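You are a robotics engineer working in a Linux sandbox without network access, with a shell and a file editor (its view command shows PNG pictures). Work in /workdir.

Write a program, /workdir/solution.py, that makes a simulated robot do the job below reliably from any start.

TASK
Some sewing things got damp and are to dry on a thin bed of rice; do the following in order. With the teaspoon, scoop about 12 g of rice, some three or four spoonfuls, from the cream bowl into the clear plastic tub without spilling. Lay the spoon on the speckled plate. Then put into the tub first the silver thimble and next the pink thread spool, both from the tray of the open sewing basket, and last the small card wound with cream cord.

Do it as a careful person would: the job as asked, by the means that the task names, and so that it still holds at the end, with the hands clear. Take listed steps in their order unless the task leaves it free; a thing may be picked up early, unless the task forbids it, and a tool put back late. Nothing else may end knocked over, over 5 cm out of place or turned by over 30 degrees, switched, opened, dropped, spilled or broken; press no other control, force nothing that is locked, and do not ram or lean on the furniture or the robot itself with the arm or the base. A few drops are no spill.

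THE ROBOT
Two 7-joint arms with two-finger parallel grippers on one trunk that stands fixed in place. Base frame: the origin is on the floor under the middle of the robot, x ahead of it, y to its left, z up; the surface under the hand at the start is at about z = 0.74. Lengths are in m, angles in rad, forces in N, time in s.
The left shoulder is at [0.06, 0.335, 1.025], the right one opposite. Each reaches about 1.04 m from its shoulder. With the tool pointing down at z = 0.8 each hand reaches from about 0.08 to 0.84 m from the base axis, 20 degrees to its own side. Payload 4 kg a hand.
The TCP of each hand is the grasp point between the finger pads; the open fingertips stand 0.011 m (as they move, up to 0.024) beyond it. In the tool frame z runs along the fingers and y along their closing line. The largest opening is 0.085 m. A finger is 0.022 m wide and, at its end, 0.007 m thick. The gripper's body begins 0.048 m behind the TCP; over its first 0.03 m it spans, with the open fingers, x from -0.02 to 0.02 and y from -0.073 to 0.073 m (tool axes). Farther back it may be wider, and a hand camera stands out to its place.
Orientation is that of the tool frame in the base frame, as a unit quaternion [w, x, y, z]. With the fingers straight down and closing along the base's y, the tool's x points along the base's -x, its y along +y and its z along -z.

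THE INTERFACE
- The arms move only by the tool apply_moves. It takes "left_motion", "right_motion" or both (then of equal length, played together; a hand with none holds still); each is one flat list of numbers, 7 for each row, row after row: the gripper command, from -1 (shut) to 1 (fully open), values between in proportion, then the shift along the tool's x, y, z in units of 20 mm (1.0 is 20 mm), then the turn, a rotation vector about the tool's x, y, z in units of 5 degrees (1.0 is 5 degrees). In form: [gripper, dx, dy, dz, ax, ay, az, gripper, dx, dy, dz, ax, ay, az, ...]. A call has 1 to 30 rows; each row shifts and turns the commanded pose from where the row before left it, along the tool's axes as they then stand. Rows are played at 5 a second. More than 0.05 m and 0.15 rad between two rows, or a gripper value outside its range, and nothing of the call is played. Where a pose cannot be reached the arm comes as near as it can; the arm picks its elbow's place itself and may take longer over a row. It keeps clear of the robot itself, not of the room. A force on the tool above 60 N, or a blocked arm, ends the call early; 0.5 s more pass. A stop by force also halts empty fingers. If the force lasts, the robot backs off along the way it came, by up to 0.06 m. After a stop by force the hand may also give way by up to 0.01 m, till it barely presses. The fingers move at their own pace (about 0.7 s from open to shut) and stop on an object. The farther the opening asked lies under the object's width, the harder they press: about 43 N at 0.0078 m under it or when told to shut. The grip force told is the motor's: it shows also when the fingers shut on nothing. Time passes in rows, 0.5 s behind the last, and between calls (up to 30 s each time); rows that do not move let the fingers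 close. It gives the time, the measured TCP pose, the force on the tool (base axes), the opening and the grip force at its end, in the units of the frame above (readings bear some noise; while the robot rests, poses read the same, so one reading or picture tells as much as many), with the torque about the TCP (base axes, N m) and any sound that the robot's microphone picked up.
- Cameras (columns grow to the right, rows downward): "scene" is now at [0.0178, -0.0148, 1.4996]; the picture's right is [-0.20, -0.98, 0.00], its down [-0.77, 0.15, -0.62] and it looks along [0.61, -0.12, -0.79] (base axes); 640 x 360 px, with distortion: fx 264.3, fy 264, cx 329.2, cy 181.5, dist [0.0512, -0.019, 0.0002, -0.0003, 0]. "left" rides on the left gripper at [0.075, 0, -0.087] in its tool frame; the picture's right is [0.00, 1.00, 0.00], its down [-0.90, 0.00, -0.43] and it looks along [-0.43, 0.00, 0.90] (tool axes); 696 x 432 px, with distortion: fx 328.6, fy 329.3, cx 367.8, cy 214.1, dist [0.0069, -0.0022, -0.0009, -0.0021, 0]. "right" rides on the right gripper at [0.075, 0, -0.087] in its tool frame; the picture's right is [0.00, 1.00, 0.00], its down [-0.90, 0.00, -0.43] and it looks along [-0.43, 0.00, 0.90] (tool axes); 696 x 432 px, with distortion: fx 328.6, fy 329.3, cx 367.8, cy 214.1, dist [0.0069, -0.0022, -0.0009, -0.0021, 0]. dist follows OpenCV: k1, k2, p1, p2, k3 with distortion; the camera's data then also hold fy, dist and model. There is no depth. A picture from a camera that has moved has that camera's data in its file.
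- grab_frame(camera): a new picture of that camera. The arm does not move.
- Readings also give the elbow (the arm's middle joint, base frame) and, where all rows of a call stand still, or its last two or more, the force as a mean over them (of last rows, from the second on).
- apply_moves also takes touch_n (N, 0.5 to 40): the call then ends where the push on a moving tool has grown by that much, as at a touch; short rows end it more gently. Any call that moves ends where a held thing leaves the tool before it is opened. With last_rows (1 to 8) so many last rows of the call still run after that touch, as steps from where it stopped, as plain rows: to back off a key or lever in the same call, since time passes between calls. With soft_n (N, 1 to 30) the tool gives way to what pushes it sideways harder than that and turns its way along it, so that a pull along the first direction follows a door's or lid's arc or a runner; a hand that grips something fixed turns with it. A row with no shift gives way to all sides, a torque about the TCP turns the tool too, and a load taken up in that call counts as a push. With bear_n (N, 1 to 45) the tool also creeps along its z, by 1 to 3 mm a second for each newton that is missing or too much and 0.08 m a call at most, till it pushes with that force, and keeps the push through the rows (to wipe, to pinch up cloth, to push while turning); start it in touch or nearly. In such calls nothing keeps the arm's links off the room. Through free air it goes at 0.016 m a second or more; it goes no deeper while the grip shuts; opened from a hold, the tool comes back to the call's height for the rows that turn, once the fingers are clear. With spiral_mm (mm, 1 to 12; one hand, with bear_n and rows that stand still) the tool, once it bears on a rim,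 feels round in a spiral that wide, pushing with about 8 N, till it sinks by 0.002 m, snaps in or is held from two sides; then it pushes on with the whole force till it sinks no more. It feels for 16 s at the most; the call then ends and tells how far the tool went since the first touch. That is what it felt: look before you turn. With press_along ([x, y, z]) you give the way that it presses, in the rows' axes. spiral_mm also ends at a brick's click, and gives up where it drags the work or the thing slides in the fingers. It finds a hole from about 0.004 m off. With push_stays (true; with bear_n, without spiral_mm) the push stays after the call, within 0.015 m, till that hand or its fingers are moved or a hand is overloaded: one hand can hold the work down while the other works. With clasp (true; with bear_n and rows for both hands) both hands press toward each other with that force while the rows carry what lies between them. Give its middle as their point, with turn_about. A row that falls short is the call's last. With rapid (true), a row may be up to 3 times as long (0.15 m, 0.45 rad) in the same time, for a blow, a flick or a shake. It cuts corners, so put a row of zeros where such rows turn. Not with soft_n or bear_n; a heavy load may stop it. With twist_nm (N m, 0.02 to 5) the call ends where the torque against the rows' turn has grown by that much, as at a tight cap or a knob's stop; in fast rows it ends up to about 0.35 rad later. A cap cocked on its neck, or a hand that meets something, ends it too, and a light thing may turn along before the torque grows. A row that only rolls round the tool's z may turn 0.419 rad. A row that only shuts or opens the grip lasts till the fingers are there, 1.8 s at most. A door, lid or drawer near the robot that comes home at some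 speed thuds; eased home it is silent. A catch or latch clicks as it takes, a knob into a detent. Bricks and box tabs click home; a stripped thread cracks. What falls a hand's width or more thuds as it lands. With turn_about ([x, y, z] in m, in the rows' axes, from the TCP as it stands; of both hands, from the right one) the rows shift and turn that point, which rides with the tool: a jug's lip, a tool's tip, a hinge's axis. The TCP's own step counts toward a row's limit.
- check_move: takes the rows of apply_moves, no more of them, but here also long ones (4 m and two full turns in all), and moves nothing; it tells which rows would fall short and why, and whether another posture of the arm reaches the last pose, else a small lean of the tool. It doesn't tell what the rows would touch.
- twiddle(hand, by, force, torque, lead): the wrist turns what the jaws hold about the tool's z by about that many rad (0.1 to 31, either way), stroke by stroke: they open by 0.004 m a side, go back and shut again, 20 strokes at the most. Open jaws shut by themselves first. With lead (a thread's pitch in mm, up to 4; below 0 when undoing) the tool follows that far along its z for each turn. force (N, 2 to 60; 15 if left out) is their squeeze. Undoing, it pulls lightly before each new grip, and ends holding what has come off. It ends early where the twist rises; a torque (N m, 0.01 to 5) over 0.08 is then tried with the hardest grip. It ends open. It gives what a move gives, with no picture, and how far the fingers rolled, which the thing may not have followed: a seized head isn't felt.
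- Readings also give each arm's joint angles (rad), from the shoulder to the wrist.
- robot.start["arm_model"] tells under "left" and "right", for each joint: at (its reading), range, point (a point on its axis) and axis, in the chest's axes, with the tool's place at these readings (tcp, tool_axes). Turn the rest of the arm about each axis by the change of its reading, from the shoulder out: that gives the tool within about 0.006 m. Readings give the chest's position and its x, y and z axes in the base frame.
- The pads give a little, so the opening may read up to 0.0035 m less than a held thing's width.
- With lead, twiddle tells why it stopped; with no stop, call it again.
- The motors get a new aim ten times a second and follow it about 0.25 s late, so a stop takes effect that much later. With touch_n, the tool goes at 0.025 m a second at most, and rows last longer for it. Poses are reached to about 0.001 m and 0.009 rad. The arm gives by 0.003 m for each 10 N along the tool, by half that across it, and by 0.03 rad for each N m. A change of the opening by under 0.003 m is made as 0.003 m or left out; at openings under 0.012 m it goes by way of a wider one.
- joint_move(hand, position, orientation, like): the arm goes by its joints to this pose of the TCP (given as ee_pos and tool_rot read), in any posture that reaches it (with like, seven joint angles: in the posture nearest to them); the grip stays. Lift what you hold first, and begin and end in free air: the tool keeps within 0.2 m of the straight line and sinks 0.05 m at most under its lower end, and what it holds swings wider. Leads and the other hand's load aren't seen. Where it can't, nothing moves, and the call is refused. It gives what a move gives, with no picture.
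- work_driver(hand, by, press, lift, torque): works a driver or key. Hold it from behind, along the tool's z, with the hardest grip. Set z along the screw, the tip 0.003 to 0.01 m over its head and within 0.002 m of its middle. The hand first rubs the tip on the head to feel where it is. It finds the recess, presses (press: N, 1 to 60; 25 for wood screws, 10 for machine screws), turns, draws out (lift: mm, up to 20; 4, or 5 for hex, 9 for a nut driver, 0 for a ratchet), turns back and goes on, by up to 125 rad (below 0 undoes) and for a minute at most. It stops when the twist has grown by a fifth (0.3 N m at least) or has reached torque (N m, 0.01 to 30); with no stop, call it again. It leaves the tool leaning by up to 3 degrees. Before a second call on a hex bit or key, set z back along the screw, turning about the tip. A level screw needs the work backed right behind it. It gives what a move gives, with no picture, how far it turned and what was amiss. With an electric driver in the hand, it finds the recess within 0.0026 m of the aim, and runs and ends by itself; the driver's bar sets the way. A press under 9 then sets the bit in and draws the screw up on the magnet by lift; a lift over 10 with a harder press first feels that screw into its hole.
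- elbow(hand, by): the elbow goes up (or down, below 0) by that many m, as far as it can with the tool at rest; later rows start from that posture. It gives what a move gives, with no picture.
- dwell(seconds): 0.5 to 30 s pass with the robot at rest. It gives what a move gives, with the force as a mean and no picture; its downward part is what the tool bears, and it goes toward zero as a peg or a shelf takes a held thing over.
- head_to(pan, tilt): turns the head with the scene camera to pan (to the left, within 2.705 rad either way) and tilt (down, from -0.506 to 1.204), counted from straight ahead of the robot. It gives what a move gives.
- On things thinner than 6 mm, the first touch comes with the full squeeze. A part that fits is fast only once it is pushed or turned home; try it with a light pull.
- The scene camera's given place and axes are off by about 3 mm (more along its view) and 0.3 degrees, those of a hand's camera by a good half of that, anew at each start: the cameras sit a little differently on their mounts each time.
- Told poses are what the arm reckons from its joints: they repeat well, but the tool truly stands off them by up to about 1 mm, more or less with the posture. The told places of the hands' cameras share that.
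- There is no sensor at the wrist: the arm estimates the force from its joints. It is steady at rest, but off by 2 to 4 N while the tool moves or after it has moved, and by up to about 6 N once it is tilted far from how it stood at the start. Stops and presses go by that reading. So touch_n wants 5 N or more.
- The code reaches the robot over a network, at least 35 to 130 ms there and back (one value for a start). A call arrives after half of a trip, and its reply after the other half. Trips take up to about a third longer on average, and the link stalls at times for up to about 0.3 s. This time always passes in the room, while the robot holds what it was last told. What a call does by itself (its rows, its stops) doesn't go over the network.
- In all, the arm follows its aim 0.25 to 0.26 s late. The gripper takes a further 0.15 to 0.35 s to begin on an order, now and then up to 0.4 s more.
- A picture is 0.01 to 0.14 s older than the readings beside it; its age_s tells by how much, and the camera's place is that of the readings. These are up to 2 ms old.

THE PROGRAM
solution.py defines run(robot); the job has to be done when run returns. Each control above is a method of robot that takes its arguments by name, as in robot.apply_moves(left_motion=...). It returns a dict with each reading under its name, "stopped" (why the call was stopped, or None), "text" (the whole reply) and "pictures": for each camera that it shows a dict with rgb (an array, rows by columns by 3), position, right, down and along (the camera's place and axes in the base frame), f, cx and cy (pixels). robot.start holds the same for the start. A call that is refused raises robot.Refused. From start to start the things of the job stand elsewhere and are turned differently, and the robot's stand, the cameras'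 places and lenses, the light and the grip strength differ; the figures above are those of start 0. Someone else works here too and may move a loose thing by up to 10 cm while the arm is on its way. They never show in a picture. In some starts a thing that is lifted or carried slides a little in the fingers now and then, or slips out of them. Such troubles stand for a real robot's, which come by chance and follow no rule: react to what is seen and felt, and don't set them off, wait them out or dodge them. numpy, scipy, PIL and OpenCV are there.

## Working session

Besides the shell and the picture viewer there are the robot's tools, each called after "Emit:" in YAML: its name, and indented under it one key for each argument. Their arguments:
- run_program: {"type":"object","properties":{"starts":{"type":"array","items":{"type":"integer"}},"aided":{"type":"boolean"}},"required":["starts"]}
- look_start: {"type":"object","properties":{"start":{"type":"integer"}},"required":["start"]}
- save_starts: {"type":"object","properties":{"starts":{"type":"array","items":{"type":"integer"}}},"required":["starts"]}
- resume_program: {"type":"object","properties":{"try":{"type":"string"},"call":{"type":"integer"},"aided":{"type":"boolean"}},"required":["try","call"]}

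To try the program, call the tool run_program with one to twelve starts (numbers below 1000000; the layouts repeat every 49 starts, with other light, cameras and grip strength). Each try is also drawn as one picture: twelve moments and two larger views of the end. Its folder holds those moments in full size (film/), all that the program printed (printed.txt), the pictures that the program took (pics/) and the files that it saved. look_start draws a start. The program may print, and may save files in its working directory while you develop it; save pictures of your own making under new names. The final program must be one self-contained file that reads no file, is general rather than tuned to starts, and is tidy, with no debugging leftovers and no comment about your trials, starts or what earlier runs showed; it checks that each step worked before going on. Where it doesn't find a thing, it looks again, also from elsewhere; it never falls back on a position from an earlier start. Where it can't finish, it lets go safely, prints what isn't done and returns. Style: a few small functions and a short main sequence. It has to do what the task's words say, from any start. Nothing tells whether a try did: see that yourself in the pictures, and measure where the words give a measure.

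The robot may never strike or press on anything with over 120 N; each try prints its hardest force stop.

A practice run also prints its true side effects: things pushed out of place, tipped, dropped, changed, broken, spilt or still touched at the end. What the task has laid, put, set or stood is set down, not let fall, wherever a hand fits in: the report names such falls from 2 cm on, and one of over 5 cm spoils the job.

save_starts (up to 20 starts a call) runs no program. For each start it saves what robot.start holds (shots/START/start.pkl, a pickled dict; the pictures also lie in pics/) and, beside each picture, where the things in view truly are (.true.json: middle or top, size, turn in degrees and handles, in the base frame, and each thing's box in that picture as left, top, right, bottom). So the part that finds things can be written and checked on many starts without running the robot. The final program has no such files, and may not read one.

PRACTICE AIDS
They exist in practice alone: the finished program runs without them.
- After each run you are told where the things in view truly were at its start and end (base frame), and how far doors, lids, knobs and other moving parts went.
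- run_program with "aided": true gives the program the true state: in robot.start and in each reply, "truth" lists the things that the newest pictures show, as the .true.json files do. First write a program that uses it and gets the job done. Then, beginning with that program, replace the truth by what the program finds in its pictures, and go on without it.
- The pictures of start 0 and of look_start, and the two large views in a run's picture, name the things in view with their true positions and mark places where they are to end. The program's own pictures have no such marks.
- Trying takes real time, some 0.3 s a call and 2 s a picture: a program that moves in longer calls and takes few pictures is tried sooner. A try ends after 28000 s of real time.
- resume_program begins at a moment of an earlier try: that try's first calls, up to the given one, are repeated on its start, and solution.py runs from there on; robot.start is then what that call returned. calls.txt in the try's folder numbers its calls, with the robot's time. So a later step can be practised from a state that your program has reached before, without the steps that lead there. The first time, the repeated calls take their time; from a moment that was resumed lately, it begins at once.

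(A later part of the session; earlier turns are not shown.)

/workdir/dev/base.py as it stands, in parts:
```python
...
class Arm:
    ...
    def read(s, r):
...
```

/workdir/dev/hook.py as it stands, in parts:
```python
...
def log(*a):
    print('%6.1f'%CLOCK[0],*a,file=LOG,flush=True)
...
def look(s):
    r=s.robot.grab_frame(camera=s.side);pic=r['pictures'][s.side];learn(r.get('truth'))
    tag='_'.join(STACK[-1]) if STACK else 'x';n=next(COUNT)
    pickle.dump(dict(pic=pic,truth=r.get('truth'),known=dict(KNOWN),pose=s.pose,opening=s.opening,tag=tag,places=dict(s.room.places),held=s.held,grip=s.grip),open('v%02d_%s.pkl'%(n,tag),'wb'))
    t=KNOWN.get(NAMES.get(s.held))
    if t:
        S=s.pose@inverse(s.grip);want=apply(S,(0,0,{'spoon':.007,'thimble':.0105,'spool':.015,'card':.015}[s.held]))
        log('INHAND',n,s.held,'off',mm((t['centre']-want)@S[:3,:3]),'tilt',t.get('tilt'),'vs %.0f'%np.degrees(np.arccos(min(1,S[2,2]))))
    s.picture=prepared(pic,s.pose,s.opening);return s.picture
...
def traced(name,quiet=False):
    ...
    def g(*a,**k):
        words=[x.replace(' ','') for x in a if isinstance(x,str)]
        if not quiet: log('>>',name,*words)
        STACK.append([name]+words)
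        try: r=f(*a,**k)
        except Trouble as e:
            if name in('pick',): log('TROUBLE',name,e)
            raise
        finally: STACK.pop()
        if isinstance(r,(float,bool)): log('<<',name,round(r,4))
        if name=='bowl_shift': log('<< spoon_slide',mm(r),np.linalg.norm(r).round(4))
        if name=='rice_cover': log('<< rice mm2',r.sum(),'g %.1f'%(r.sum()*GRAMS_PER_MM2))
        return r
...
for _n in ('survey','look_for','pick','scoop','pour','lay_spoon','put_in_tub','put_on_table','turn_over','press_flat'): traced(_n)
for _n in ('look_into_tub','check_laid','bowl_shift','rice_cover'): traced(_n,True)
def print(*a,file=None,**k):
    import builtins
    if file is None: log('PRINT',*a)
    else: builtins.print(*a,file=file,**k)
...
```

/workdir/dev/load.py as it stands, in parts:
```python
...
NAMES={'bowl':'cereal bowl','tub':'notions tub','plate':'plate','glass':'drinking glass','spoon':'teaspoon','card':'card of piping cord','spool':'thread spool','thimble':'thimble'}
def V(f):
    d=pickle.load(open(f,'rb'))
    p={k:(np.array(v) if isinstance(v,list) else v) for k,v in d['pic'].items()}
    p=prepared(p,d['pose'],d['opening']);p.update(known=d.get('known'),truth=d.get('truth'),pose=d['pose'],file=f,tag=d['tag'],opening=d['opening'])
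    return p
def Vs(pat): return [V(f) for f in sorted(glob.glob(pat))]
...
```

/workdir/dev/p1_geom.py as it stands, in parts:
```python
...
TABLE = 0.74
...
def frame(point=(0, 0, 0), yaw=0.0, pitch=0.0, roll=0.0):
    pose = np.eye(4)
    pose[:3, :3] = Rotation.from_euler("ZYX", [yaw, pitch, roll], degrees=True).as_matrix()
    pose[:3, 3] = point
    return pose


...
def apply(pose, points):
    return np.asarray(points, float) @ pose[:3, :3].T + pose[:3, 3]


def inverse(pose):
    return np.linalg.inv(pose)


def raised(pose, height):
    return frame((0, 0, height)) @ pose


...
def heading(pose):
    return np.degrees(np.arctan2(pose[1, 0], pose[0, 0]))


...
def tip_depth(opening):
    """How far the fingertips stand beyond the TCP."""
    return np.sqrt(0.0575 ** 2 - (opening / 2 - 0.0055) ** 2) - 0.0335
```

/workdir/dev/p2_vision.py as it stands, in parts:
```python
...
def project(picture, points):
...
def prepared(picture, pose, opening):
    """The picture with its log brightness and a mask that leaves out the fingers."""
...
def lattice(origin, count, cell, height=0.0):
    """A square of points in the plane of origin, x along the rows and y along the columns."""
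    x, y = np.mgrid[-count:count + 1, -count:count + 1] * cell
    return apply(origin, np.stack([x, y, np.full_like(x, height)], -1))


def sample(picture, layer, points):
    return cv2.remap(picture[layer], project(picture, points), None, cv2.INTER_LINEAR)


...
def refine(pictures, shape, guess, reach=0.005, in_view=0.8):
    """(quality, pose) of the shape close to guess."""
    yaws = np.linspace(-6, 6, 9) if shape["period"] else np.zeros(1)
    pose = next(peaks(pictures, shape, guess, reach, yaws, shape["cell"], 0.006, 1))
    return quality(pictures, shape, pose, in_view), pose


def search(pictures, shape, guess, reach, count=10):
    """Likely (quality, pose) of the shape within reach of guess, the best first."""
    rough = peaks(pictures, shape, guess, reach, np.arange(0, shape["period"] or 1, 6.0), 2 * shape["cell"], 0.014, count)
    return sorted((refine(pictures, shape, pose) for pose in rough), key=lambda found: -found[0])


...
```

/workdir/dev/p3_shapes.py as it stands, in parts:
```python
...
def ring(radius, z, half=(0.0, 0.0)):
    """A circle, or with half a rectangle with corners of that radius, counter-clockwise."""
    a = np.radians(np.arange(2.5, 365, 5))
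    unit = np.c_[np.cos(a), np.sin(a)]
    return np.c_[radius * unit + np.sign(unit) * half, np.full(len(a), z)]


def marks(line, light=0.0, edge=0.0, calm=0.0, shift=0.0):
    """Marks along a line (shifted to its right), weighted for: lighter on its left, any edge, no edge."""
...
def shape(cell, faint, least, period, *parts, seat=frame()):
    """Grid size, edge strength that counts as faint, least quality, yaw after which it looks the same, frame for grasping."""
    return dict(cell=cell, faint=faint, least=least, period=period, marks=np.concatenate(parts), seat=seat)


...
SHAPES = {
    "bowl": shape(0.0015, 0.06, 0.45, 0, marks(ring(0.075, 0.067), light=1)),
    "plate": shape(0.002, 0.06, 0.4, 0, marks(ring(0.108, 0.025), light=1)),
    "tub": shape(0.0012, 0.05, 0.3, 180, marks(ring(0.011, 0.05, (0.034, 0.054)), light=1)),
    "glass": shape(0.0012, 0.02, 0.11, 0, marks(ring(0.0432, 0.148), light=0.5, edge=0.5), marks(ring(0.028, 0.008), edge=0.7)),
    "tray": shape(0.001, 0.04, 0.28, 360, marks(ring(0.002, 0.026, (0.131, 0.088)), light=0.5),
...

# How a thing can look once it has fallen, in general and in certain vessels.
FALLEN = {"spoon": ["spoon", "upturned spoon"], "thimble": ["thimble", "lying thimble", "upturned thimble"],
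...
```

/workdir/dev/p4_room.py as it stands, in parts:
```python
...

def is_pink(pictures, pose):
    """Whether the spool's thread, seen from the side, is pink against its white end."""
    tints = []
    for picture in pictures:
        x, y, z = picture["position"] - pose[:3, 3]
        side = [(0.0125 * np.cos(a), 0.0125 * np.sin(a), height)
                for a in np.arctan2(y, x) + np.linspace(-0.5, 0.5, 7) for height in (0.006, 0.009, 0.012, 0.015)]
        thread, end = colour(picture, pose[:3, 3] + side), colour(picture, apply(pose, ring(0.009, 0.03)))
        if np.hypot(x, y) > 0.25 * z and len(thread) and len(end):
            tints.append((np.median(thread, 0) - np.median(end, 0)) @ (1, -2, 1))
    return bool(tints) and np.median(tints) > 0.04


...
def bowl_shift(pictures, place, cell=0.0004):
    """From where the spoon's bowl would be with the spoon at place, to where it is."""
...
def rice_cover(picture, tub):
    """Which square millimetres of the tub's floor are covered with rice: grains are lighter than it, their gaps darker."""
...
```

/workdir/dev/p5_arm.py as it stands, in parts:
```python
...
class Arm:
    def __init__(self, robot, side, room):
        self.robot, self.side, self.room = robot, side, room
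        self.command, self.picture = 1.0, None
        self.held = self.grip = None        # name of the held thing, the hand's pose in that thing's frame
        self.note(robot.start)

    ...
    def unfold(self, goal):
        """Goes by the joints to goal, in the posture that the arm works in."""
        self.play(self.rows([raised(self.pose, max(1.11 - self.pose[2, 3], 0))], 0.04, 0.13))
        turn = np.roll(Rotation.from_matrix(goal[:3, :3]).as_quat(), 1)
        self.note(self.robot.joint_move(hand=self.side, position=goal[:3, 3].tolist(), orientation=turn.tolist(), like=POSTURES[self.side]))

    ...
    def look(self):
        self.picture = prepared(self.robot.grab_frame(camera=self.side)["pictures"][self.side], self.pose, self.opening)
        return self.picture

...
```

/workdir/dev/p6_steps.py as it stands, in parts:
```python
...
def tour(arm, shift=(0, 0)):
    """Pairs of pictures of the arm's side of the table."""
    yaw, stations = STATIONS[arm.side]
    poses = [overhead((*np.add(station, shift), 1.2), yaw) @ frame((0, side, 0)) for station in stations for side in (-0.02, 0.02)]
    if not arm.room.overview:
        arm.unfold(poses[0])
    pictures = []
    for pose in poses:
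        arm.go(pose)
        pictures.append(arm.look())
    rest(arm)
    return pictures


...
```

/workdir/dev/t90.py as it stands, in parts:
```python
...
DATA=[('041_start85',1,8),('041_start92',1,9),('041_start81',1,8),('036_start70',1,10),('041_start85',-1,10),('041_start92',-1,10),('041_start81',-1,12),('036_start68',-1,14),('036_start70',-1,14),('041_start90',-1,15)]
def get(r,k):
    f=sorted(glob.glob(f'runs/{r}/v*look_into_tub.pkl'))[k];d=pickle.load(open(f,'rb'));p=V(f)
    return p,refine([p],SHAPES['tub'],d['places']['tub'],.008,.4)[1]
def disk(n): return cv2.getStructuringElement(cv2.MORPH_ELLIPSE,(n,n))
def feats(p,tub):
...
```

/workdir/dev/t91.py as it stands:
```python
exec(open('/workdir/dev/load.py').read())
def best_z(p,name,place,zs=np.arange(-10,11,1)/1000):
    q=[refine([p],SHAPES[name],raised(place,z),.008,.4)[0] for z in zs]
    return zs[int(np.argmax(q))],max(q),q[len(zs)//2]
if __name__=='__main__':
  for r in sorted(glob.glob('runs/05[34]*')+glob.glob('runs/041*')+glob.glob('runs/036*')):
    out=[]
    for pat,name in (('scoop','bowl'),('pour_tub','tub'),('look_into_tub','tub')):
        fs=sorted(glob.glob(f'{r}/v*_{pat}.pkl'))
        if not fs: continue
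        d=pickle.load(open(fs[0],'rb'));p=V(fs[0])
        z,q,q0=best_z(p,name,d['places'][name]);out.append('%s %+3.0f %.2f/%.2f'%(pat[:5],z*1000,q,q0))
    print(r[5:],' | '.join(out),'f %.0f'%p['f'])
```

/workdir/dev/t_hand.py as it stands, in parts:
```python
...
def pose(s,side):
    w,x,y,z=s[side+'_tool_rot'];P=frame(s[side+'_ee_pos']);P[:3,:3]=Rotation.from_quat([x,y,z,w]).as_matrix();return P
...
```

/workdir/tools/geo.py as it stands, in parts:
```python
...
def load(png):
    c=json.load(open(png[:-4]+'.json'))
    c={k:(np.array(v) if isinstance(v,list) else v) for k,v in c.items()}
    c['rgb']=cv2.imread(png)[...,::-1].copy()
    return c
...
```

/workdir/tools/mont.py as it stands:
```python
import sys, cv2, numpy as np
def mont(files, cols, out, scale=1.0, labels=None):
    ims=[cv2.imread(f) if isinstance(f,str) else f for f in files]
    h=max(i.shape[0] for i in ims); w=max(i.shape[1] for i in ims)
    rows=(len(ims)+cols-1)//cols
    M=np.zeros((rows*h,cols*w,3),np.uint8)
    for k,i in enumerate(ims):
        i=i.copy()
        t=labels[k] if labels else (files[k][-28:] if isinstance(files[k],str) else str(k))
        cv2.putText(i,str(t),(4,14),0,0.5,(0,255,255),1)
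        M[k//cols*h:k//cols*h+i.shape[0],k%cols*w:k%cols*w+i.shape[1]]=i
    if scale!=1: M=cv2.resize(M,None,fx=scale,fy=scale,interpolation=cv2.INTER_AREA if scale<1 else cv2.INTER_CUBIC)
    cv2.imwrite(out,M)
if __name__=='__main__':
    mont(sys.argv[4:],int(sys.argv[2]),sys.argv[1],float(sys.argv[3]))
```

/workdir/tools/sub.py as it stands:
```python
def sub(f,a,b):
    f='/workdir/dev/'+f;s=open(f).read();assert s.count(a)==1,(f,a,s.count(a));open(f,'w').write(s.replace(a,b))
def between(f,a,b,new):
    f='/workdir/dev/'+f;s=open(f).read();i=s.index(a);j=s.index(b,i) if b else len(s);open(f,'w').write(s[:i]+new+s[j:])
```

```bash
cd /workdir && for r in 053_start119 053_start139 054_start102; do grep -E -B3 -A3 "spoon was missed" <(grep -v "^ *[0-9.]*    [lr] " runs/$r/log.txt) | grep -E "CONFIRM|MOVED|FIND" | cut -c1-110; echo; done
cat > dev/t92.py <<'E'
exec(open('/workdir/dev/t91.py').read().split("if __name__")[0])
def advanced(p,s): return dict(p,position=p['position']+s*p['along'])
def offset(pics,name,guess,reach):
    sh=SHAPES[name];pose=search(pics,sh,frame(guess),reach)[0][1]
    ss=np.arange(-14,15,2)/1000
    q=np.array([refine([advanced(p,s) for p in pics],sh,pose)[0] for s in ss])
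    w=(q-.7*q.max()).clip(0)
    return ss@w/w.sum(),q.max(),q[7],q
if __name__=='__main__':
  for r in sorted(glob.glob('runs/05[34]*')+glob.glob('runs/041*')+glob.glob('runs/036*')):
    P=Vs(f'{r}/v*_survey.pkl')[:20]
    t=time.process_time()
    a=offset(P[8::2],'bowl',(.55,-.2,TABLE),.42);c=offset(P[8::2],'plate',(.55,-.2,TABLE),.42);b=offset(P[:8:2],'tray',(.66,.3,TABLE+.07),.2)
    f=sorted(glob.glob(f'{r}/v*_scoop.pkl'))[0];d=pickle.load(open(f,'rb'));p=V(f)
    pl=d['places']['bowl'];ss=np.arange(-14,15,1)/1000;q=np.array([refine([advanced(p,s)],SHAPES['bowl'],pl,.008,.4)[0] for s in ss]);w=(q-.7*q.max()).clip(0)
    print(r[5:],'bowl %+.1f %.2f/%.2f'%(a[0]*1e3,*a[1:3]),'plate %+.1f'%(c[0]*1e3),'close %+.1f %.2f'%(1e3*ss@w/w.sum(),q.max()),'| tray %+.1f %.2f/%.2f'%(b[0]*1e3,*b[1:3]),'cpu %.0f'%(time.process_time()-t),flush=True)
E
OMP_NUM_THREADS=1 python dev/t92.py
```

```text
  55.4 FIND tray True 0.50 (-4 -2) 0 cpu 4
  80.4 CONFIRM spoon True 0.37 (5 3) -1
  88.8 MOVED teaspoon (317 -26 747) -> (329 -82 747) yaw -112.0 tilt 13
  92.1 FIND spoon True 0.34 (4 2) -0 cpu 5

  56.1 FIND tray True 0.62 (-1 -2) 0 cpu 3
  79.0 CONFIRM spoon True 0.41 (2 -1) 1
  88.0 MOVED teaspoon (264 32 747) -> (333 -38 747) yaw 166.0 tilt 0
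  91.4 FIND spoon True 0.31 (0 -1) 0 cpu 5

  55.3 FIND tray True 0.60 (-2 0) 0 cpu 3
  73.0 CONFIRM spoon True 0.54 (0 2) 1
  78.7 MOVED teaspoon (455 -45 747) -> (377 -41 747) yaw -1.0 tilt 0
  82.2 FIND spoon True 0.40 (-1 3) 1 cpu 5

036_start58 bowl +2.8 0.99/0.94 plate -0.7 close +4.0 0.98 | tray -1.3 0.63/0.63 cpu 9
036_start60 bowl +1.4 0.98/0.98 plate -4.3 close +2.3 0.98 | tray +1.7 0.64/0.61 cpu 9
036_start61 bowl +2.2 0.97/0.93 plate -2.2 close +2.9 0.98 | tray +3.0 0.64/0.64 cpu 8
036_start62 bowl -0.8 0.99/0.99 plate -5.4 close +0.3 0.98 | tray -3.5 0.52/0.51 cpu 9
036_start63 bowl -0.3 0.97/0.97 plate -4.2 close -0.4 0.98 | tray -2.9 0.65/0.49 cpu 8
036_start64 bowl +5.1 0.99/0.77 plate -0.0 close +4.9 0.98 | tray -4.9 0.61/0.50 cpu 9
036_start65 bowl +2.1 0.97/0.97 plate -1.5 close +1.4 0.98 | tray +0.1 0.63/0.62 cpu 9
036_start66 bowl +0.2 0.98/0.98 plate -4.1 close +0.3 0.98 | tray +1.7 0.63/0.61 cpu 8
036_start67 bowl -1.3 0.98/0.98 plate -4.2 close -0.3 0.98 | tray -1.1 0.68/0.65 cpu 9
036_start68 bowl -2.2 0.98/0.95 plate -5.8 close -1.4 0.99 | tray -0.7 0.63/0.62 cpu 7
036_start70 bowl -2.7 0.97/0.88 plate -6.0 close -2.6 0.98 | tray -0.7 0.67/0.67 cpu 8
036_start71 bowl +2.3 0.99/0.98 plate -3.7 close +2.1 0.98 | tray -0.7 0.55/0.46 cpu 9
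041_start81 bowl -0.2 0.99/0.99 plate -4.6 close -0.5 0.98 | tray -3.5 0.59/0.50 cpu 7
041_start82 bowl +1.6 0.98/0.97 plate -2.0 close +1.8 0.97 | tray -1.3 0.65/0.50 cpu 8
041_start83 bowl +0.3 0.98/0.98 plate -3.1 close +0.9 0.98 | tray +1.1 0.68/0.67 cpu 8
041_start84 bowl +0.9 0.98/0.98 plate -3.9 close +0.9 0.98 | tray -4.4 0.53/0.53 cpu 8
041_start85 bowl +1.8 0.97/0.97 plate -2.2 close +2.5 0.99 | tray -0.4 0.68/0.68 cpu 9
041_start86 bowl +0.3 0.97/0.97 plate -3.7 close +0.8 0.99 | tray +2.3 0.67/0.67 cpu 7
041_start87 bowl +1.7 0.98/0.97 plate -1.3 close +2.7 0.98 | tray +2.5 0.67/0.67 cpu 8
041_start88 bowl +4.6 0.98/0.83 plate -0.9 close +4.7 0.98 | tray +2.5 0.64/0.64 cpu 10
041_start89 bowl +1.3 0.97/0.97 plate -2.9 close +1.6 0.99 | tray -2.5 0.62/0.56 cpu 9
041_start90 bowl +2.3 0.98/0.98 plate -2.2 close +1.9 0.98 | tray +1.0 0.62/0.58 cpu 9
041_start92 bowl +4.2 0.98/0.90 plate -0.7 close +4.4 0.98 | tray -2.8 0.66/0.55 cpu 8
041_start93 bowl +1.9 0.98/0.97 plate -3.4 close +1.5 0.99 | tray -4.1 0.53/0.52 cpu 8
053_start119 bowl -2.4 0.98/0.87 plate -5.0 close -1.6 0.98 | tray -4.2 0.67/0.50 cpu 8
053_start139 bowl -1.4 0.98/0.97 plate -5.2 close -0.5 0.98 | tray -2.5 0.62/0.62 cpu 7
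054_start102 bowl +2.9 0.97/0.94 plate -1.6 close +3.3 0.99 | tray -1.4 0.68/0.60 cpu 8
054_start105 bowl +1.7 0.98/0.98 plate -4.2 close +1.4 0.98 | tray -0.2 0.58/0.50 cpu 8
054_start107 bowl -1.8 0.98/0.96 plate -4.0 close -1.0 0.99 | tray -2.1 0.65/0.57 cpu 7
054_start109 bowl +3.4 0.96/0.91 plate -0.2 close +4.2 0.98 | tray -2.6 0.59/0.50 cpu 8
054_start111 bowl +4.7 0.98/0.94 plate -1.1 close +5.7 0.99 | tray -2.4 0.58/0.58 cpu 8
054_start112 bowl +3.3 0.97/0.89 plate -0.6 close +3.6 0.98 | tray -0.7 0.62/0.57 cpu 9
054_start113 bowl -0.6 0.99/0.99 plate -5.1 close -1.8 0.98 | tray -3.3 0.57/0.57 cpu 9
054_start116 bowl +1.4 0.98/0.98 plate -2.7 close +1.7 0.98 | tray -0.3 0.64/0.61 cpu 10
054_start98 bowl +6.5 0.97/0.64 plate +1.8 close -12.0 0.01 | tray -1.3 0.65/0.65 cpu 8
054_start99 bowl +1.8 0.97/0.97 plate -2.8 close +0.9 0.98 | tray -2.3 0.52/0.52 cpu 9
```

```bash
cd /workdir && cat > /tmp/a.py <<'E'
exec(open('/workdir/dev/load.py').read())
ims=[]
for r in ('054_start98','036_start70','054_start111'):
    P=Vs(f'runs/{r}/v*_survey.pkl')[:20];row=[]
    for S in (P[:8],P[8:]):
        m=np.median([p['rgb'] for p in S],0);p=S[0];o=p['opening'];t=tip_depth(o)
        m=(255*(m/255)**.7).astype(np.uint8)[...,::-1]
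        big=cv2.resize(m,None,fx=2,fy=2,interpolation=cv2.INTER_CUBIC)
        for s in (1,-1):
            uv=project(p,apply(p['pose'],[(x,s*o/2,z) for x,z in ((-.011,t),(.011,t),(.011,t-.0375),(-.011,t-.0375))]))
            for u,v in uv: cv2.circle(big,(int(round(2*u+.5)),int(round(2*v+.5))),2,(0,255,0),-1)
        row.append(big[480:,350:1120])
    ims.append(np.hstack(row))
cv2.imwrite('view/s.png',np.vstack(ims))
E
python /tmp/a.py
```

```text
(no output)
```

View /workdir/view/s.png

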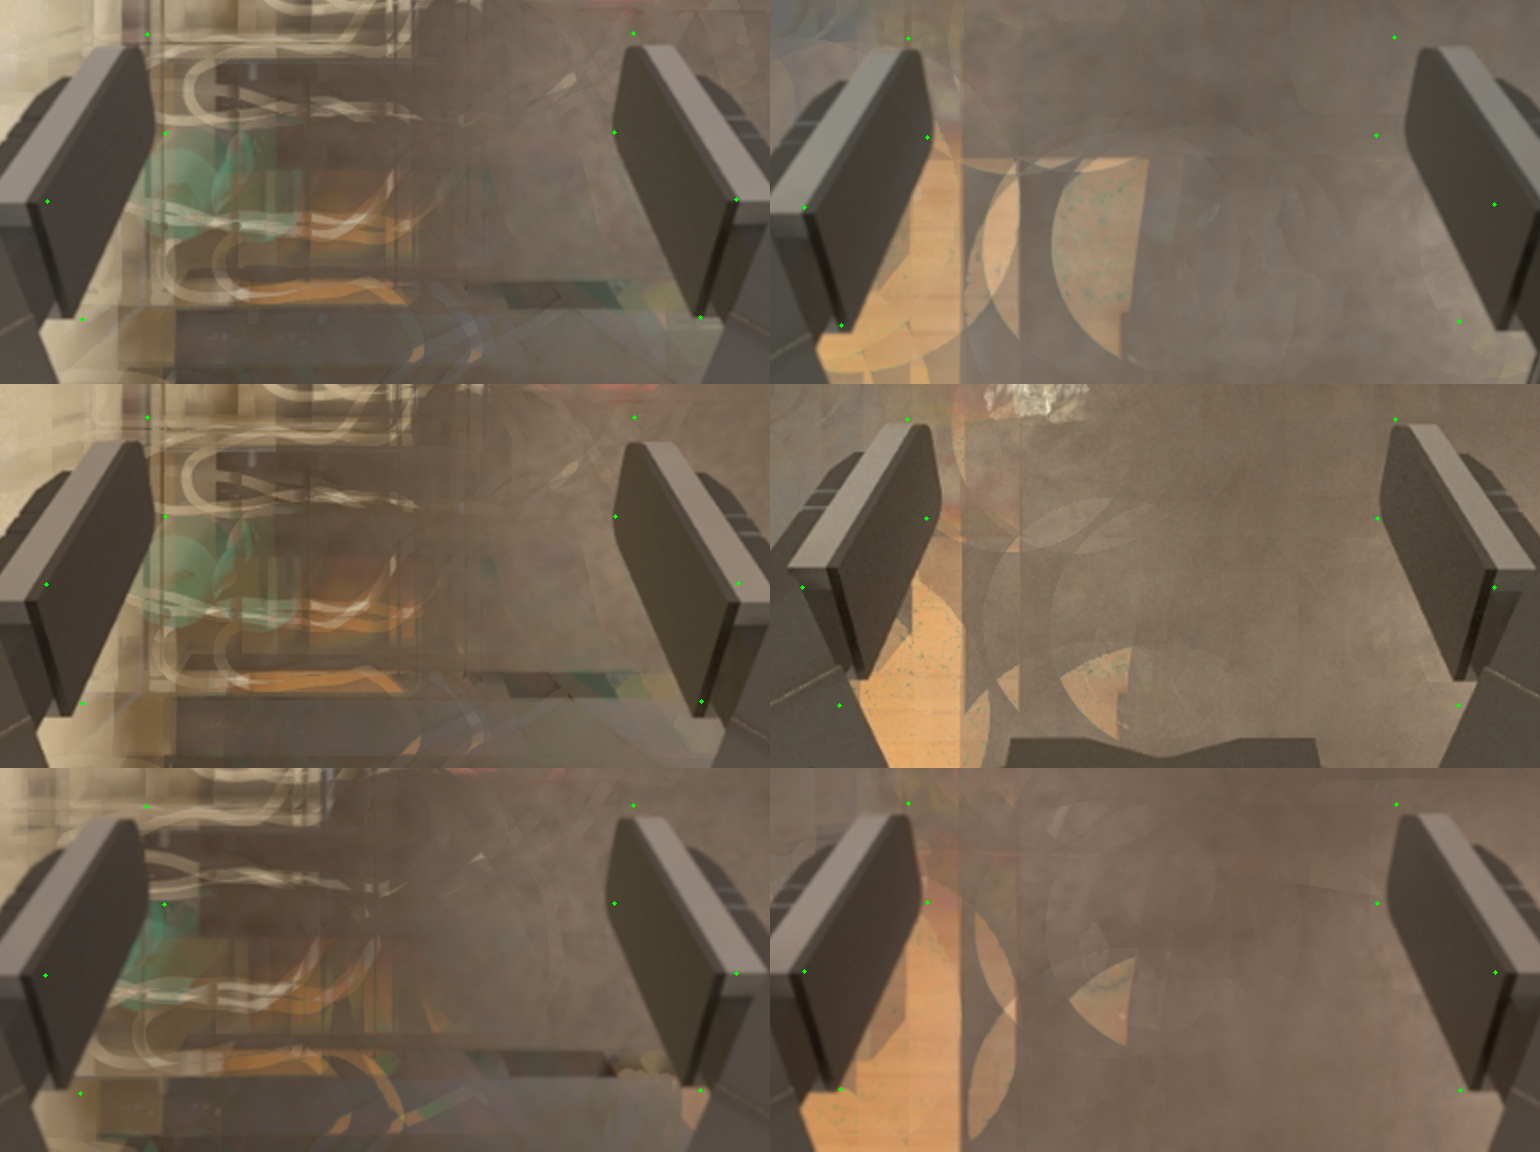

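```bash
cd /workdir && cat > dev/t93.py <<'E'
exec(open('/workdir/dev/load.py').read())
def pad_shape(o=.0853):
    t=tip_depth(o);parts=[]
    for side in (1,-1):
        line=[(-t+.003,side*o/2,0),(-t+.0375,side*o/2,0),(-t+.0375,side*(o/2+.007),0)]
        parts+=[marks(line[:2],light=side),marks(line[1:],light=3*side)]
    return shape(.0004,.03,.5,0,*parts)
PADS=pad_shape()
def lens_error(p,pose):
    p=dict(p,free=np.ones_like(p['free']))
    plane=pose@frame((.011,0,0),pitch=90)
    R=[refine([p],PADS,plane@frame((0,0,h)),.012) for h in np.arange(-10,10.1,.5)/1000]
    q=np.array([r[0] for r in R]);w=(q-.8*q.max()).clip(0)
    seen=np.array([r[1][:3,3] for r in R]).T@w/w.sum()
    return (plane[:3,3]-seen)@pose[:3,:3],q.max()
if __name__=='__main__':
  out={}
  for r in sorted(glob.glob('runs/05[34]*')+glob.glob('runs/041*')+glob.glob('runs/036*')):
    P=Vs(f'{r}/v*_survey.pkl')[:20];s=r[5:]
    t=time.process_time()
    for name,S in (('L',P[:8]),('R',P[8:])):
        E=[lens_error(p,p['pose']) for p in S[::3]]
        e=np.array([x[0] for x in E])*1000
        s+=' %s %s ±%.1f q%.2f'%(name,np.round(np.median(e,0),1),np.abs(e-np.median(e,0)).max(),min(x[1] for x in E));out[r,name]=np.median(e,0)/1000
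    print(s,'cpu %.1f'%((time.process_time()-t)/7),flush=True)
  pickle.dump(out,open('dev/lens.pkl','wb'))
  for n in 'LR': a=np.array([v for k,v in out.items() if k[1]==n])*1000;print(n,a.mean(0),a.std(0))
E
OMP_NUM_THREADS=1 python dev/t93.py
```

```text
036_start58 L [-1.7  1.8  1.2] ±0.5 q0.84 R [-1.9 -0.1  2. ] ±0.5 q0.87 cpu 1.6
036_start60 L [-2.3 -0.3  2.3] ±0.9 q0.83 R [-3.2  1.7 -0.6] ±0.7 q0.86 cpu 1.2
036_start61 L [-1.7  0.9 -0. ] ±0.8 q0.83 R [-0.5  0.4  1.9] ±0.5 q0.86 cpu 1.2
036_start62 L [-2.3  1.4  0.7] ±0.6 q0.84 R [ 0.9 -0.9 -0.4] ±0.8 q0.83 cpu 1.3
036_start63 L [ 1.9  0.4 -3.2] ±1.2 q0.81 R [-2.1 -2.4 -1.1] ±0.9 q0.86 cpu 1.5
036_start64 L [ 1.4  0.8 -5. ] ±0.7 q0.78 R [-0.2 -0.3  4.3] ±0.6 q0.85 cpu 1.2
036_start65 L [-0.7  1.   0.5] ±0.7 q0.79 R [-2.2 -3.6 -1.5] ±0.7 q0.85 cpu 1.4
036_start66 L [-2.2  0.6 -0.3] ±0.7 q0.79 R [ 0.2  0.6 -1.3] ±0.4 q0.83 cpu 1.4
036_start67 L [-1.  -1.1  0.4] ±0.8 q0.80 R [ 0.8  0.8 -0.6] ±0.5 q0.84 cpu 1.6
036_start68 L [-0.1  2.  -0.7] ±0.7 q0.82 R [ 0.5 -0.8 -2.9] ±0.3 q0.86 cpu 1.6
036_start70 L [0.5 1.4 2.1] ±0.8 q0.79 R [ 0.6 -1.9 -4.1] ±0.6 q0.84 cpu 1.6
036_start71 L [-1.6  0.6  1.4] ±1.7 q0.83 R [-1.9  1.1 -0.4] ±0.7 q0.87 cpu 1.6
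041_start81 L [ 1.4  1.4 -1.3] ±0.7 q0.82 R [-0.3 -0.3 -1.7] ±1.0 q0.85 cpu 1.6
041_start82 L [-0.1 -0.7 -3.1] ±0.6 q0.81 R [-2.4  1.3  0. ] ±0.9 q0.81 cpu 1.4
041_start83 L [-1.6  0.1  1.2] ±0.5 q0.84 R [-0.5 -1.3 -0.5] ±0.5 q0.82 cpu 1.6
041_start84 L [ 0.7  0.6 -2.9] ±0.9 q0.84 R [-1.7  1.  -0.6] ±1.2 q0.82 cpu 1.5
041_start85 L [-2.9 -0.4  1.7] ±0.8 q0.83 R [-0.2  0.2  0.3] ±0.7 q0.83 cpu 1.7
041_start86 L [-0.9  0.8  1.5] ±0.9 q0.84 R [ 0.1 -1.8 -0.9] ±0.4 q0.84 cpu 1.5
041_start87 L [-1.9 -0.   1. ] ±0.9 q0.83 R [-0.6 -0.   0.7] ±0.9 q0.86 cpu 1.3
041_start88 L [-1.7  1.1  0.1] ±0.5 q0.85 R [-1.9  0.3  2.7] ±0.4 q0.86 cpu 1.2
041_start89 L [-1.2  0.4 -1.7] ±1.0 q0.78 R [-1.8  0.1 -1.3] ±0.5 q0.89 cpu 1.4
041_start90 L [-1.  -0.4  2.3] ±0.9 q0.84 R [-1.8 -1.4 -0.8] ±0.6 q0.83 cpu 1.2
041_start92 L [-1.6  0.  -1.8] ±0.5 q0.82 R [-1.6 -1.8  2.6] ±0.5 q0.86 cpu 1.7
041_start93 L [-2.  -0.8 -2.9] ±0.9 q0.81 R [0.1 2.  0.2] ±1.0 q0.83 cpu 1.6
053_start119 L [ 1.7 -0.4 -1.6] ±0.9 q0.84 R [ 0.7  1.4 -4. ] ±0.5 q0.88 cpu 1.5
053_start139 L [ 0.6 -0.1 -0.4] ±0.5 q0.83 R [ 0.5  0.  -1.8] ±0.6 q0.88 cpu 1.2
054_start102 L [ 0.8 -0.6  0.2] ±0.6 q0.80 R [-0.3  2.1  1.8] ±0.5 q0.88 cpu 1.2
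054_start105 L [-3.6  2.1 -0.3] ±0.6 q0.81 R [-0.2 -0.1 -0.4] ±0.9 q0.85 cpu 1.2
054_start107 L [-1.9  1.4 -1.4] ±0.7 q0.77 R [ 1.  -0.9 -2.6] ±0.6 q0.83 cpu 1.3
054_start109 L [-2.6  0.4 -2.8] ±1.0 q0.77 R [-1.4  0.6  2.1] ±0.6 q0.87 cpu 1.3
054_start111 L [-0.6  2.2  0.5] ±1.0 q0.85 R [-2.2 -0.6  2.3] ±0.6 q0.87 cpu 1.2
054_start112 L [-1.7  0.3 -0.3] ±0.7 q0.85 R [-0.3 -0.1  1.8] ±0.5 q0.86 cpu 1.3
054_start113 L [0.1 0.2 0.4] ±0.6 q0.78 R [-1.  -0.4 -2.7] ±0.7 q0.88 cpu 1.4
054_start116 L [-2.5 -0.5 -0.3] ±0.9 q0.81 R [-2.4 -0.  -0.4] ±0.8 q0.85 cpu 1.2
054_start98 L [-1.   1.1  1. ] ±1.6 q0.81 R [-3.2 -3.   4. ] ±0.6 q0.86 cpu 1.3
054_start99 L [-3.5 -1.7  0.3] ±0.6 q0.81 R [-0.3  2.1 -0.5] ±0.6 q0.83 cpu 1.4
L [-1.0154  0.4459 -0.3135] [1.4381 0.9299 1.7328]
R [-0.8569 -0.1669 -0.1228] [1.1802 1.3633 1.9982]
```

```bash
cd /workdir && cat > dev/t94.py <<'E'
exec(open('/workdir/dev/load.py').read())
LE=pickle.load(open('dev/lens.pkl','rb'));bias=np.array([-.00095,0,-.0002])
res={}
for r in sorted({k[0] for k in LE}):
    for pat,name in (('scoop','bowl'),('pour_tub','tub'),('look_into_tub','tub'),('lay_spoon','plate'),('pick_spoon','spoon'),('pick_spool','spool'),('pick_thimble','thimble')):
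        for f in sorted(glob.glob(f'{r}/v*_{pat}.pkl'))[:2]:
            d=pickle.load(open(f,'rb'));p=V(f)
            ts=[t for t in d['truth'] if t['name']==NAMES[name] and np.linalg.norm(np.array(t['centre'][:2])-d['places'][name][:2,3])<.015]
            if not ts or abs(ts[0].get('tilt',0))>8: continue
            true=d['places'][name].copy();true[:2,3]=ts[0]['centre'][:2]
            side='L' if true[2,3]>.8 else 'R'
            row=[]
            for e in (np.zeros(3),LE[r,side]-bias):
                pp=dict(p,position=p['position']+p['pose'][:3,:3]@e)
                q,pose=refine([pp],SHAPES[name],true,.008,.4)
                zs=np.arange(-8,9)/1000
                qq=np.array([refine([pp],SHAPES[name],raised(true,z),.008,.4)[0] for z in zs]) if name in('bowl','tub','plate') else np.ones(17);w=(qq-.7*qq.max()).clip(0)+1e-9
                row+=[q,*(1000*(pose[:3,3]-true[:3,3])@frame(yaw=heading(p['pose']))[:3,:3])[:2],1000*zs@w/w.sum()]
            res.setdefault((pat,side),[]).append(row)
for k,v in res.items():
    v=np.array(v);print(k,len(v))
    for o in (0,4): print('   q min %.2f mean %.2f'%(v[:,o].min(),v[:,o].mean()),'mean',v[:,o+1:o+4].mean(0).round(1),'sd',v[:,o+1:o+4].std(0).round(1),'max',np.abs(v[:,o+1:o+4]).max(0).round(1))
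E
OMP_NUM_THREADS=1 python dev/t94.py
```

```text
('scoop', 'R') 71
   q min -0.04 mean 0.89 mean [-0.4 -0.   1.5] sd [1.4 1.6 2.1] max [3.2 6.4 5.7]
   q min 0.88 mean 0.96 mean [-0.5  0.1  1.5] sd [1.1 1.  0.5] max [3.2 2.1 2.5]
('pour_tub', 'R') 71
   q min 0.39 mean 0.89 mean [-0.5  0.1  0.2] sd [1.3 1.5 2.2] max [3.4 3.4 4.7]
   q min 0.86 mean 0.94 mean [-0.6  0.2  0.2] sd [1.2 1.  0.8] max [3.4 3.4 2.1]
('look_into_tub', 'R') 71
   q min 0.52 mean 0.94 mean [0.3 0.1 1.5] sd [1.5 1.8 1.7] max [4.  5.7 4.5]
   q min 0.88 mean 0.96 mean [0.5 0.2 1.7] sd [1.1 1.  0.8] max [4.  2.3 3.3]
('lay_spoon', 'R') 36
   q min 0.43 mean 0.79 mean [-0.4 -0.  -3. ] sd [1.5 1.5 1.5] max [4.5 4.  5.4]
   q min 0.59 mean 0.82 mean [-0.6  0.  -3.2] sd [1.4 1.1 0.4] max [4.5 2.  4.1]
('pick_spoon', 'R') 56
   q min 0.31 mean 0.48 mean [-0.8  0.   0. ] sd [2.  1.5 0. ] max [6. 3. 0.]
   q min 0.28 mean 0.48 mean [-0.4  0.   0. ] sd [1.4 1.2 0. ] max [4. 3. 0.]
('pick_spool', 'L') 26
   q min 0.92 mean 0.95 mean [0.3 0.7 0. ] sd [1.1 1.2 0. ] max [2.9 3.6 0. ]
   q min 0.93 mean 0.96 mean [0.4 0.3 0. ] sd [0.4 0.5 0. ] max [1.2 1.6 0. ]
('pick_spool', 'R') 22
   q min 0.98 mean 0.99 mean [ 0.5 -0.4  0. ] sd [1.7 1.5 0. ] max [3.6 3.6 0. ]
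   q min 0.99 mean 0.99 mean [ 0.6 -0.2  0. ] sd [1.  0.8 0. ] max [2.4 1.8 0. ]
('pick_thimble', 'L') 28
   q min -0.04 mean 0.17 mean [-0.3  0.2  0. ] sd [1.7 1.  0. ] max [4.8 1.6 0. ]
   q min -0.06 mean 0.17 mean [-0.3 -0.3  0. ] sd [1.4 1.3 0. ] max [4.  3.2 0. ]
('pick_thimble', 'R') 20
   q min 0.36 mean 0.60 mean [ 0.4 -0.4  0. ] sd [1.7 1.4 0. ] max [3.8 3.2 0. ]
   q min 0.32 mean 0.59 mean [ 0.4 -0.2  0. ] sd [1.2 1.3 0. ] max [2.4 2.4 0. ]
```

```bash
cd /workdir && python - <<'E'
exec(open('/workdir/tools/sub.py').read())
sub('p3_shapes.py','marks(ring(0.075, 0.067), light=1)','marks(ring(0.075, 0.0685), light=1)')
sub('p3_shapes.py','marks(ring(0.108, 0.025), light=1)','marks(ring(0.108, 0.022), light=1)')
sub('p3_shapes.py','''# How a thing can look once''','''# The inner and rear edges of the open fingers' light side faces, in the plane of those faces.
PAD_PLANE = frame((0.012, 0, 0), pitch=90)
PADS = shape(0.0004, 0.03, 0.6, 0, *[marks([(0.0269, 0.0427 * side, 0), (x, y * side, 0)], light=weight * side)
                                     for side in (1, -1) for x, y, weight in ((-0.0076, 0.0427, -1), (0.0269, 0.0497, 3))])

# How a thing can look once''')
sub('p4_room.py','''def is_pink(''','''def mount_error(picture, pose):
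    """How far the camera sits off its told place (tool axes), from where it sees the open fingers; 0 if it hardly sees them."""
    picture, plane = dict(picture, free=np.ones_like(picture["free"])), pose @ PAD_PLANE
    fits, planes = zip(*(refine([picture], PADS, plane @ frame((0, 0, z)), 0.012) for z in np.linspace(-0.01, 0.01, 41)))
    if max(fits) < PADS["least"]:
        return np.zeros(3)
    seen = np.average(planes, 0, (np.array(fits) - 0.8 * max(fits)).clip(0))
    return (plane - seen)[:3, 3] @ pose[:3, :3]


def is_pink(''')
sub('p5_arm.py','self.command, self.picture = 1.0, None','self.command, self.picture, self.mount_error = 1.0, None, np.zeros(3)')
sub('p5_arm.py','''        self.picture = prepared(self.robot.grab_frame(camera=self.side)["pictures"][self.side], self.pose, self.opening)
''','''        picture = self.robot.grab_frame(camera=self.side)["pictures"][self.side]
        picture["position"] = picture["position"] + self.pose[:3, :3] @ self.mount_error
        self.picture = prepared(picture, self.pose, self.opening)
''')
sub('p6_steps.py','''        arm.unfold(poses[0])
''','''        arm.unfold(poses[0])
        arm.mount_error = arm.mount_error + mount_error(arm.look(), arm.pose)
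''')
sub('hook.py',"pic=r['pictures'][s.side];","pic=r['pictures'][s.side];pic['position']=pic['position']+s.pose[:3,:3]@s.mount_error;")
sub('hook.py',"    tag='_'.join(STACK[-1]) if STACK else 'x';","    tag='_'.join(STACK[-1]) if STACK else 'x'\n    if not s.mount_error.any() and tag=='survey': tag='mount'\n    ")
sub('hook.py',"        if name=='bowl_shift'","        if name=='mount_error': log('<< mount',np.round(r*1000,1))\n        if name=='bowl_shift'")
sub('hook.py',"('look_into_tub','check_laid',","('mount_error','look_into_tub','check_laid',")
E
cat > dev/t95.py <<'E'
exec(open('/workdir/dev/load.py').read())
D=[]
for r in sorted(glob.glob('runs/05[34]*')+glob.glob('runs/041*')+glob.glob('runs/03[36]*')+glob.glob('runs/02[67]*')):
    F=sorted(glob.glob(f'{r}/v*_survey.pkl'))
    if len(F)<20: continue
    for a,b in ((0,5),(8,13)):
        e=[mount_error(p,p['pose'])*1000 for p in (V(F[a]),V(F[b]))];D.append(np.r_[e[0],e[0]-e[1]])
        if np.abs(e[0]-e[1]).max()>1.3 or not e[0].any() or np.abs(e[0]).max()>4.5: print(r,a,np.round(e,1).tolist())
D=np.array(D);print(len(D),D.mean(0),D.std(0))
E
OMP_NUM_THREADS=1 python dev/t95.py
```

```text
runs/033_start57 0 [[0.2, -1.8, -4.9], [-0.1, -1.4, -5.4]]
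runs/036_start64 0 [[3.0, 0.5, -5.3], [2.1, 1.2, -4.1]]
74 [ 0.1954  0.2071 -0.1372  0.1142  0.2362 -0.2307] [1.3537 1.224  1.9881 0.4493 0.4368 0.4587]
```

```bash
cd /workdir && cat > /tmp/a.py <<'E'
exec(open('/workdir/dev/t90.py').read().split("if __name__")[0])
NEW=[('053_start119',-1,12),('053_start139',-1,10),('054_start99',-1,13),('054_start102',-1,11),('054_start105',-1,14),('054_start107',-1,9),('054_start111',-1,9),('054_start112',-1,12),('054_start113',-1,12)]
D=DATA+NEW;M=np.array([m for *_,m in D]);X=[];ims=[]
for r,k,m in D:
    p,tub=get(r,k);f,im=feats(p,tub);c=rice_cover(p,tub)
    f['odt']=cv2.distanceTransform(np.pad(c,1).astype(np.uint8),cv2.DIST_L2,5).sum()
    for n in (3,5,7,9): f['open%d'%n]=cv2.morphologyEx(np.uint8(c),cv2.MORPH_OPEN,disk(n)).sum()
    b=cv2.GaussianBlur(np.float32(c),(0,0),4);f['b2']=(b**2).sum();f['b4']=(b**4).sum();f['b8']=(b**8).sum()
    X.append(f)
    if (r,k,m) in NEW:
        im=sample(p,'rgb',lattice(tub,240,.00025,.004)[80:-80]).astype(np.uint8).copy();cv2.putText(im,f'{r[-3:]} {m}g',(5,15),0,.6,(255,0,0),2);ims.append(im)
for key in X[0]:
    x=np.array([f[key] for f in X],float);a=(x@M)/(x@x);A=np.c_[x,np.ones(len(x))];co=np.linalg.lstsq(A,M,rcond=None)[0]
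    print(key,'prop sd %.2f'%np.std(a*x-M),'affine sd %.2f'%np.std(A@co-M),co,'new-only corr %.2f'%np.corrcoef(x[10:],M[10:])[0,1])
cv2.imwrite('view/s.png',cv2.resize(np.vstack([np.hstack(ims[i:i+3]) for i in (0,3,6)]),None,fx=.8,fy=.8,interpolation=cv2.INTER_AREA)[...,::-1])
E
python /tmp/a.py
```

```text
old prop sd 1.27 affine sd 1.27 [0.0031 0.683 ] new-only corr 0.72
g prop sd 1.42 affine sd 1.39 [ 0.0052 -2.5922] new-only corr 0.74
cl prop sd 1.26 affine sd 1.20 [ 0.0037 -3.3854] new-only corr 0.67
cl2 prop sd 1.27 affine sd 1.15 [ 0.0034 -5.1789] new-only corr 0.86
rho2 prop sd 1.47 affine sd 1.41 [0.0082 2.4013] new-only corr 0.59
dt prop sd 1.41 affine sd 1.01 [0.0003 4.0331] new-only corr 0.73
top prop sd 1.49 affine sd 1.30 [ 0.008  -8.5711] new-only corr 0.81
con prop sd 2.60 affine sd 2.11 [-2.9163 12.0318] new-only corr -0.60
odt prop sd 2.43 affine sd 1.35 [0.0003 6.51  ] new-only corr 0.29
open3 prop sd 1.32 affine sd 1.29 [0.0029 1.6161] new-only corr 0.65
open5 prop sd 1.36 affine sd 1.24 [0.0028 2.7981] new-only corr 0.64
open7 prop sd 1.50 affine sd 1.27 [0.0027 3.7037] new-only corr 0.56
open9 prop sd 1.57 affine sd 1.23 [0.0027 4.2028] new-only corr 0.61
b2 prop sd 1.38 affine sd 1.20 [0.0031 3.2297] new-only corr 0.72
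b4 prop sd 1.76 affine sd 1.19 [0.0034 4.9751] new-only corr 0.66
b8 prop sd 2.37 affine sd 1.24 [0.0037 6.3743] new-only corr 0.52
```

View /workdir/view/s.png

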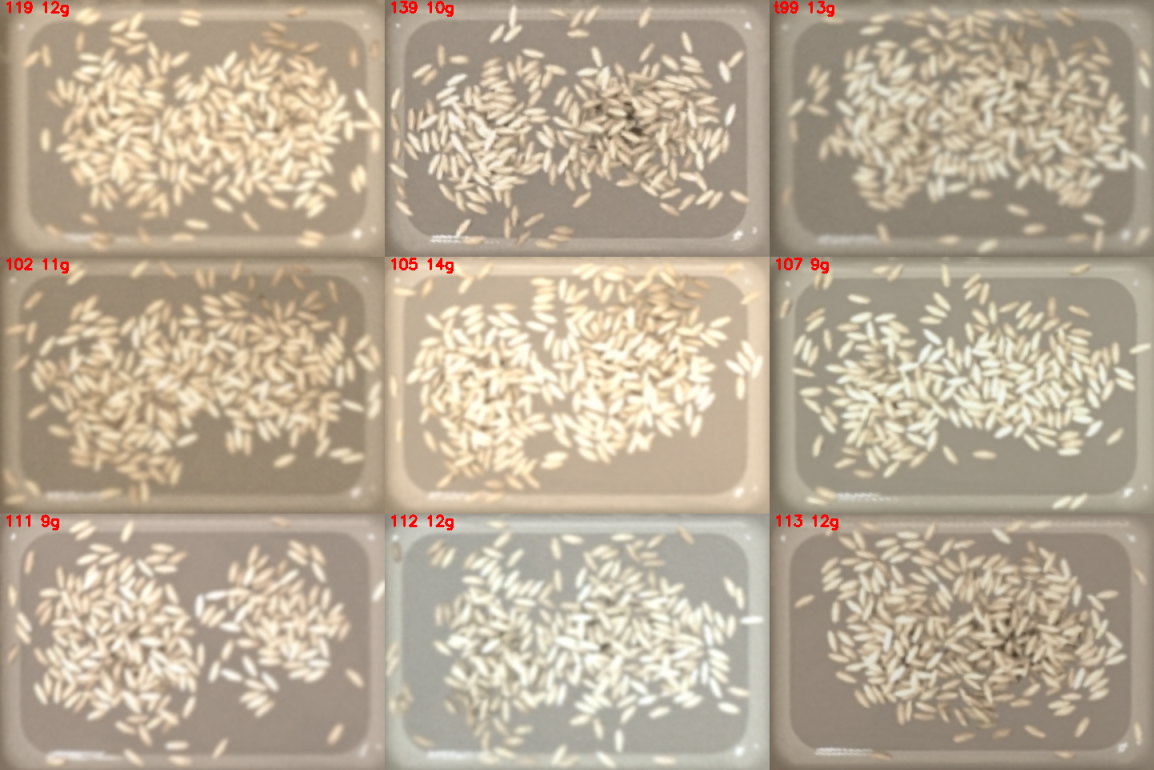

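```bash
cd /workdir && cat > dev/t96.py <<'E'
exec(open('/workdir/dev/load.py').read())
LE=pickle.load(open('dev/lens.pkl','rb'));bias=np.array([-.00095,0,-.0002])
for pat in ('scoop','look_into_tub','lay_spoon'):
  rows=[]
  for r in sorted({k[0] for k in LE}):
    for f in sorted(glob.glob(f'{r}/v*_{pat}.pkl')):
        d=pickle.load(open(f,'rb'));p=V(f)
        t=[t for t in d['truth'] if t['name']=='teaspoon']
        if not t or d['held']!='spoon': continue
        p['position']=p['position']+p['pose'][:3,:3]@(LE[r,'R']-bias)
        S=d['pose']@inverse(d['grip']);off=(np.array(t[0]['centre'])-apply(S,(0,0,.007)))@S[:3,:3]*1000
        s=bowl_shift([p],S)*1000
        rows.append((np.linalg.norm(off),np.linalg.norm(s),r[5:],off.round().tolist(),t[0].get('tilt'),s.tolist()))
  print(pat,len(rows))
  a=np.array([r[:2] for r in rows])
  for lo,hi in ((0,3),(3,5),(5,7),(7,10),(10,15),(15,99)):
      m=(a[:,0]>=lo)&(a[:,0]<hi)
      if m.any(): print('  true',lo,hi,'n',m.sum(),'seen',np.percentile(a[m,1],[0,25,50,75,95,100]).round())
  for r in sorted(rows):
      if r[0]>7 and pat=='scoop': print('    ',r[2:])
E
OMP_NUM_THREADS=1 python dev/t96.py
```

```text
scoop 137
  true 0 3 n 94 seen [ 1.  2.  4.  6. 19. 20.]
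  true 3 5 n 19 seen [ 3.  7.  9. 11. 14. 17.]
  true 5 7 n 8 seen [ 4.  7. 10. 14. 19. 19.]
  true 7 10 n 4 seen [10. 12. 13. 14. 16. 16.]
  true 10 15 n 5 seen [12. 13. 18. 20. 22. 23.]
  true 15 99 n 7 seen [ 7. 13. 20. 28. 36. 36.]
     ('041_start92', [-7.0, -0.0, -2.0], 5, [-5.0, -1.0, -9.0])
     ('054_start109', [-6.0, 0.0, -4.0], 8, [-5.0, -1.0, -15.0])
     ('054_start98', [-8.0, 0.0, -2.0], 7, [-5.0, 1.0, -12.0])
     ('041_start89', [-9.0, 1.0, -3.0], 6, [-8.0, 2.0, -11.0])
     ('036_start66', [-10.0, 1.0, -3.0], 5, [-8.0, 0.0, -9.0])
     ('041_start83', [-9.0, -0.0, -5.0], 10, [-7.0, 0.0, -19.0])
     ('036_start65', [-10.0, 0.0, -2.0], 5, [-9.0, 1.0, -10.0])
     ('054_start98', [-11.0, 0.0, -3.0], 8, [-9.0, 1.0, -15.0])
     ('041_start86', [-12.0, -0.0, -5.0], 11, [-11.0, 1.0, -20.0])
     ('054_start98', [-27.0, 1.0, -2.0], 17, [-28.0, 1.0, -20.0])
     ('054_start98', [-36.0, 1.0, -0.0], 20, [-30.0, 3.0, -20.0])
     ('054_start98', [-43.0, 0.0, 2.0], 28, [-12.0, -4.0, 3.0])
     ('054_start98', [-43.0, 1.0, 2.0], 28, [-7.0, -4.0, -20.0])
     ('054_start98', [-43.0, 0.0, 2.0], 29, [-11.0, -4.0, -4.0])
     ('054_start98', [-50.0, 0.0, -8.0], 9, [-4.0, 4.0, -19.0])
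     ('054_start98', [-50.0, 1.0, -8.0], 9, [1.0, 0.0, 7.0])
look_into_tub 130
  true 0 3 n 76 seen [ 0.  1.  2.  3. 19. 21.]
  true 3 5 n 19 seen [ 2.  5.  7.  8. 16. 17.]
  true 5 7 n 9 seen [ 4.  5.  7. 10. 12. 12.]
  true 7 10 n 9 seen [ 7.  9. 11. 12. 18. 20.]
  true 10 15 n 9 seen [13. 14. 16. 18. 23. 23.]
  true 15 99 n 8 seen [16. 17. 19. 23. 26. 26.]
lay_spoon 36
  true 0 3 n 23 seen [ 1.  3.  4.  6.  9. 20.]
  true 3 5 n 4 seen [3. 4. 4. 5. 6. 6.]
  true 5 7 n 2 seen [ 6.  8.  9. 11. 13. 13.]
  true 7 10 n 3 seen [11. 14. 16. 19. 21. 21.]
  true 10 15 n 2 seen [19. 19. 20. 21. 22. 22.]
  true 15 99 n 2 seen [25. 26. 28. 29. 30. 30.]
```

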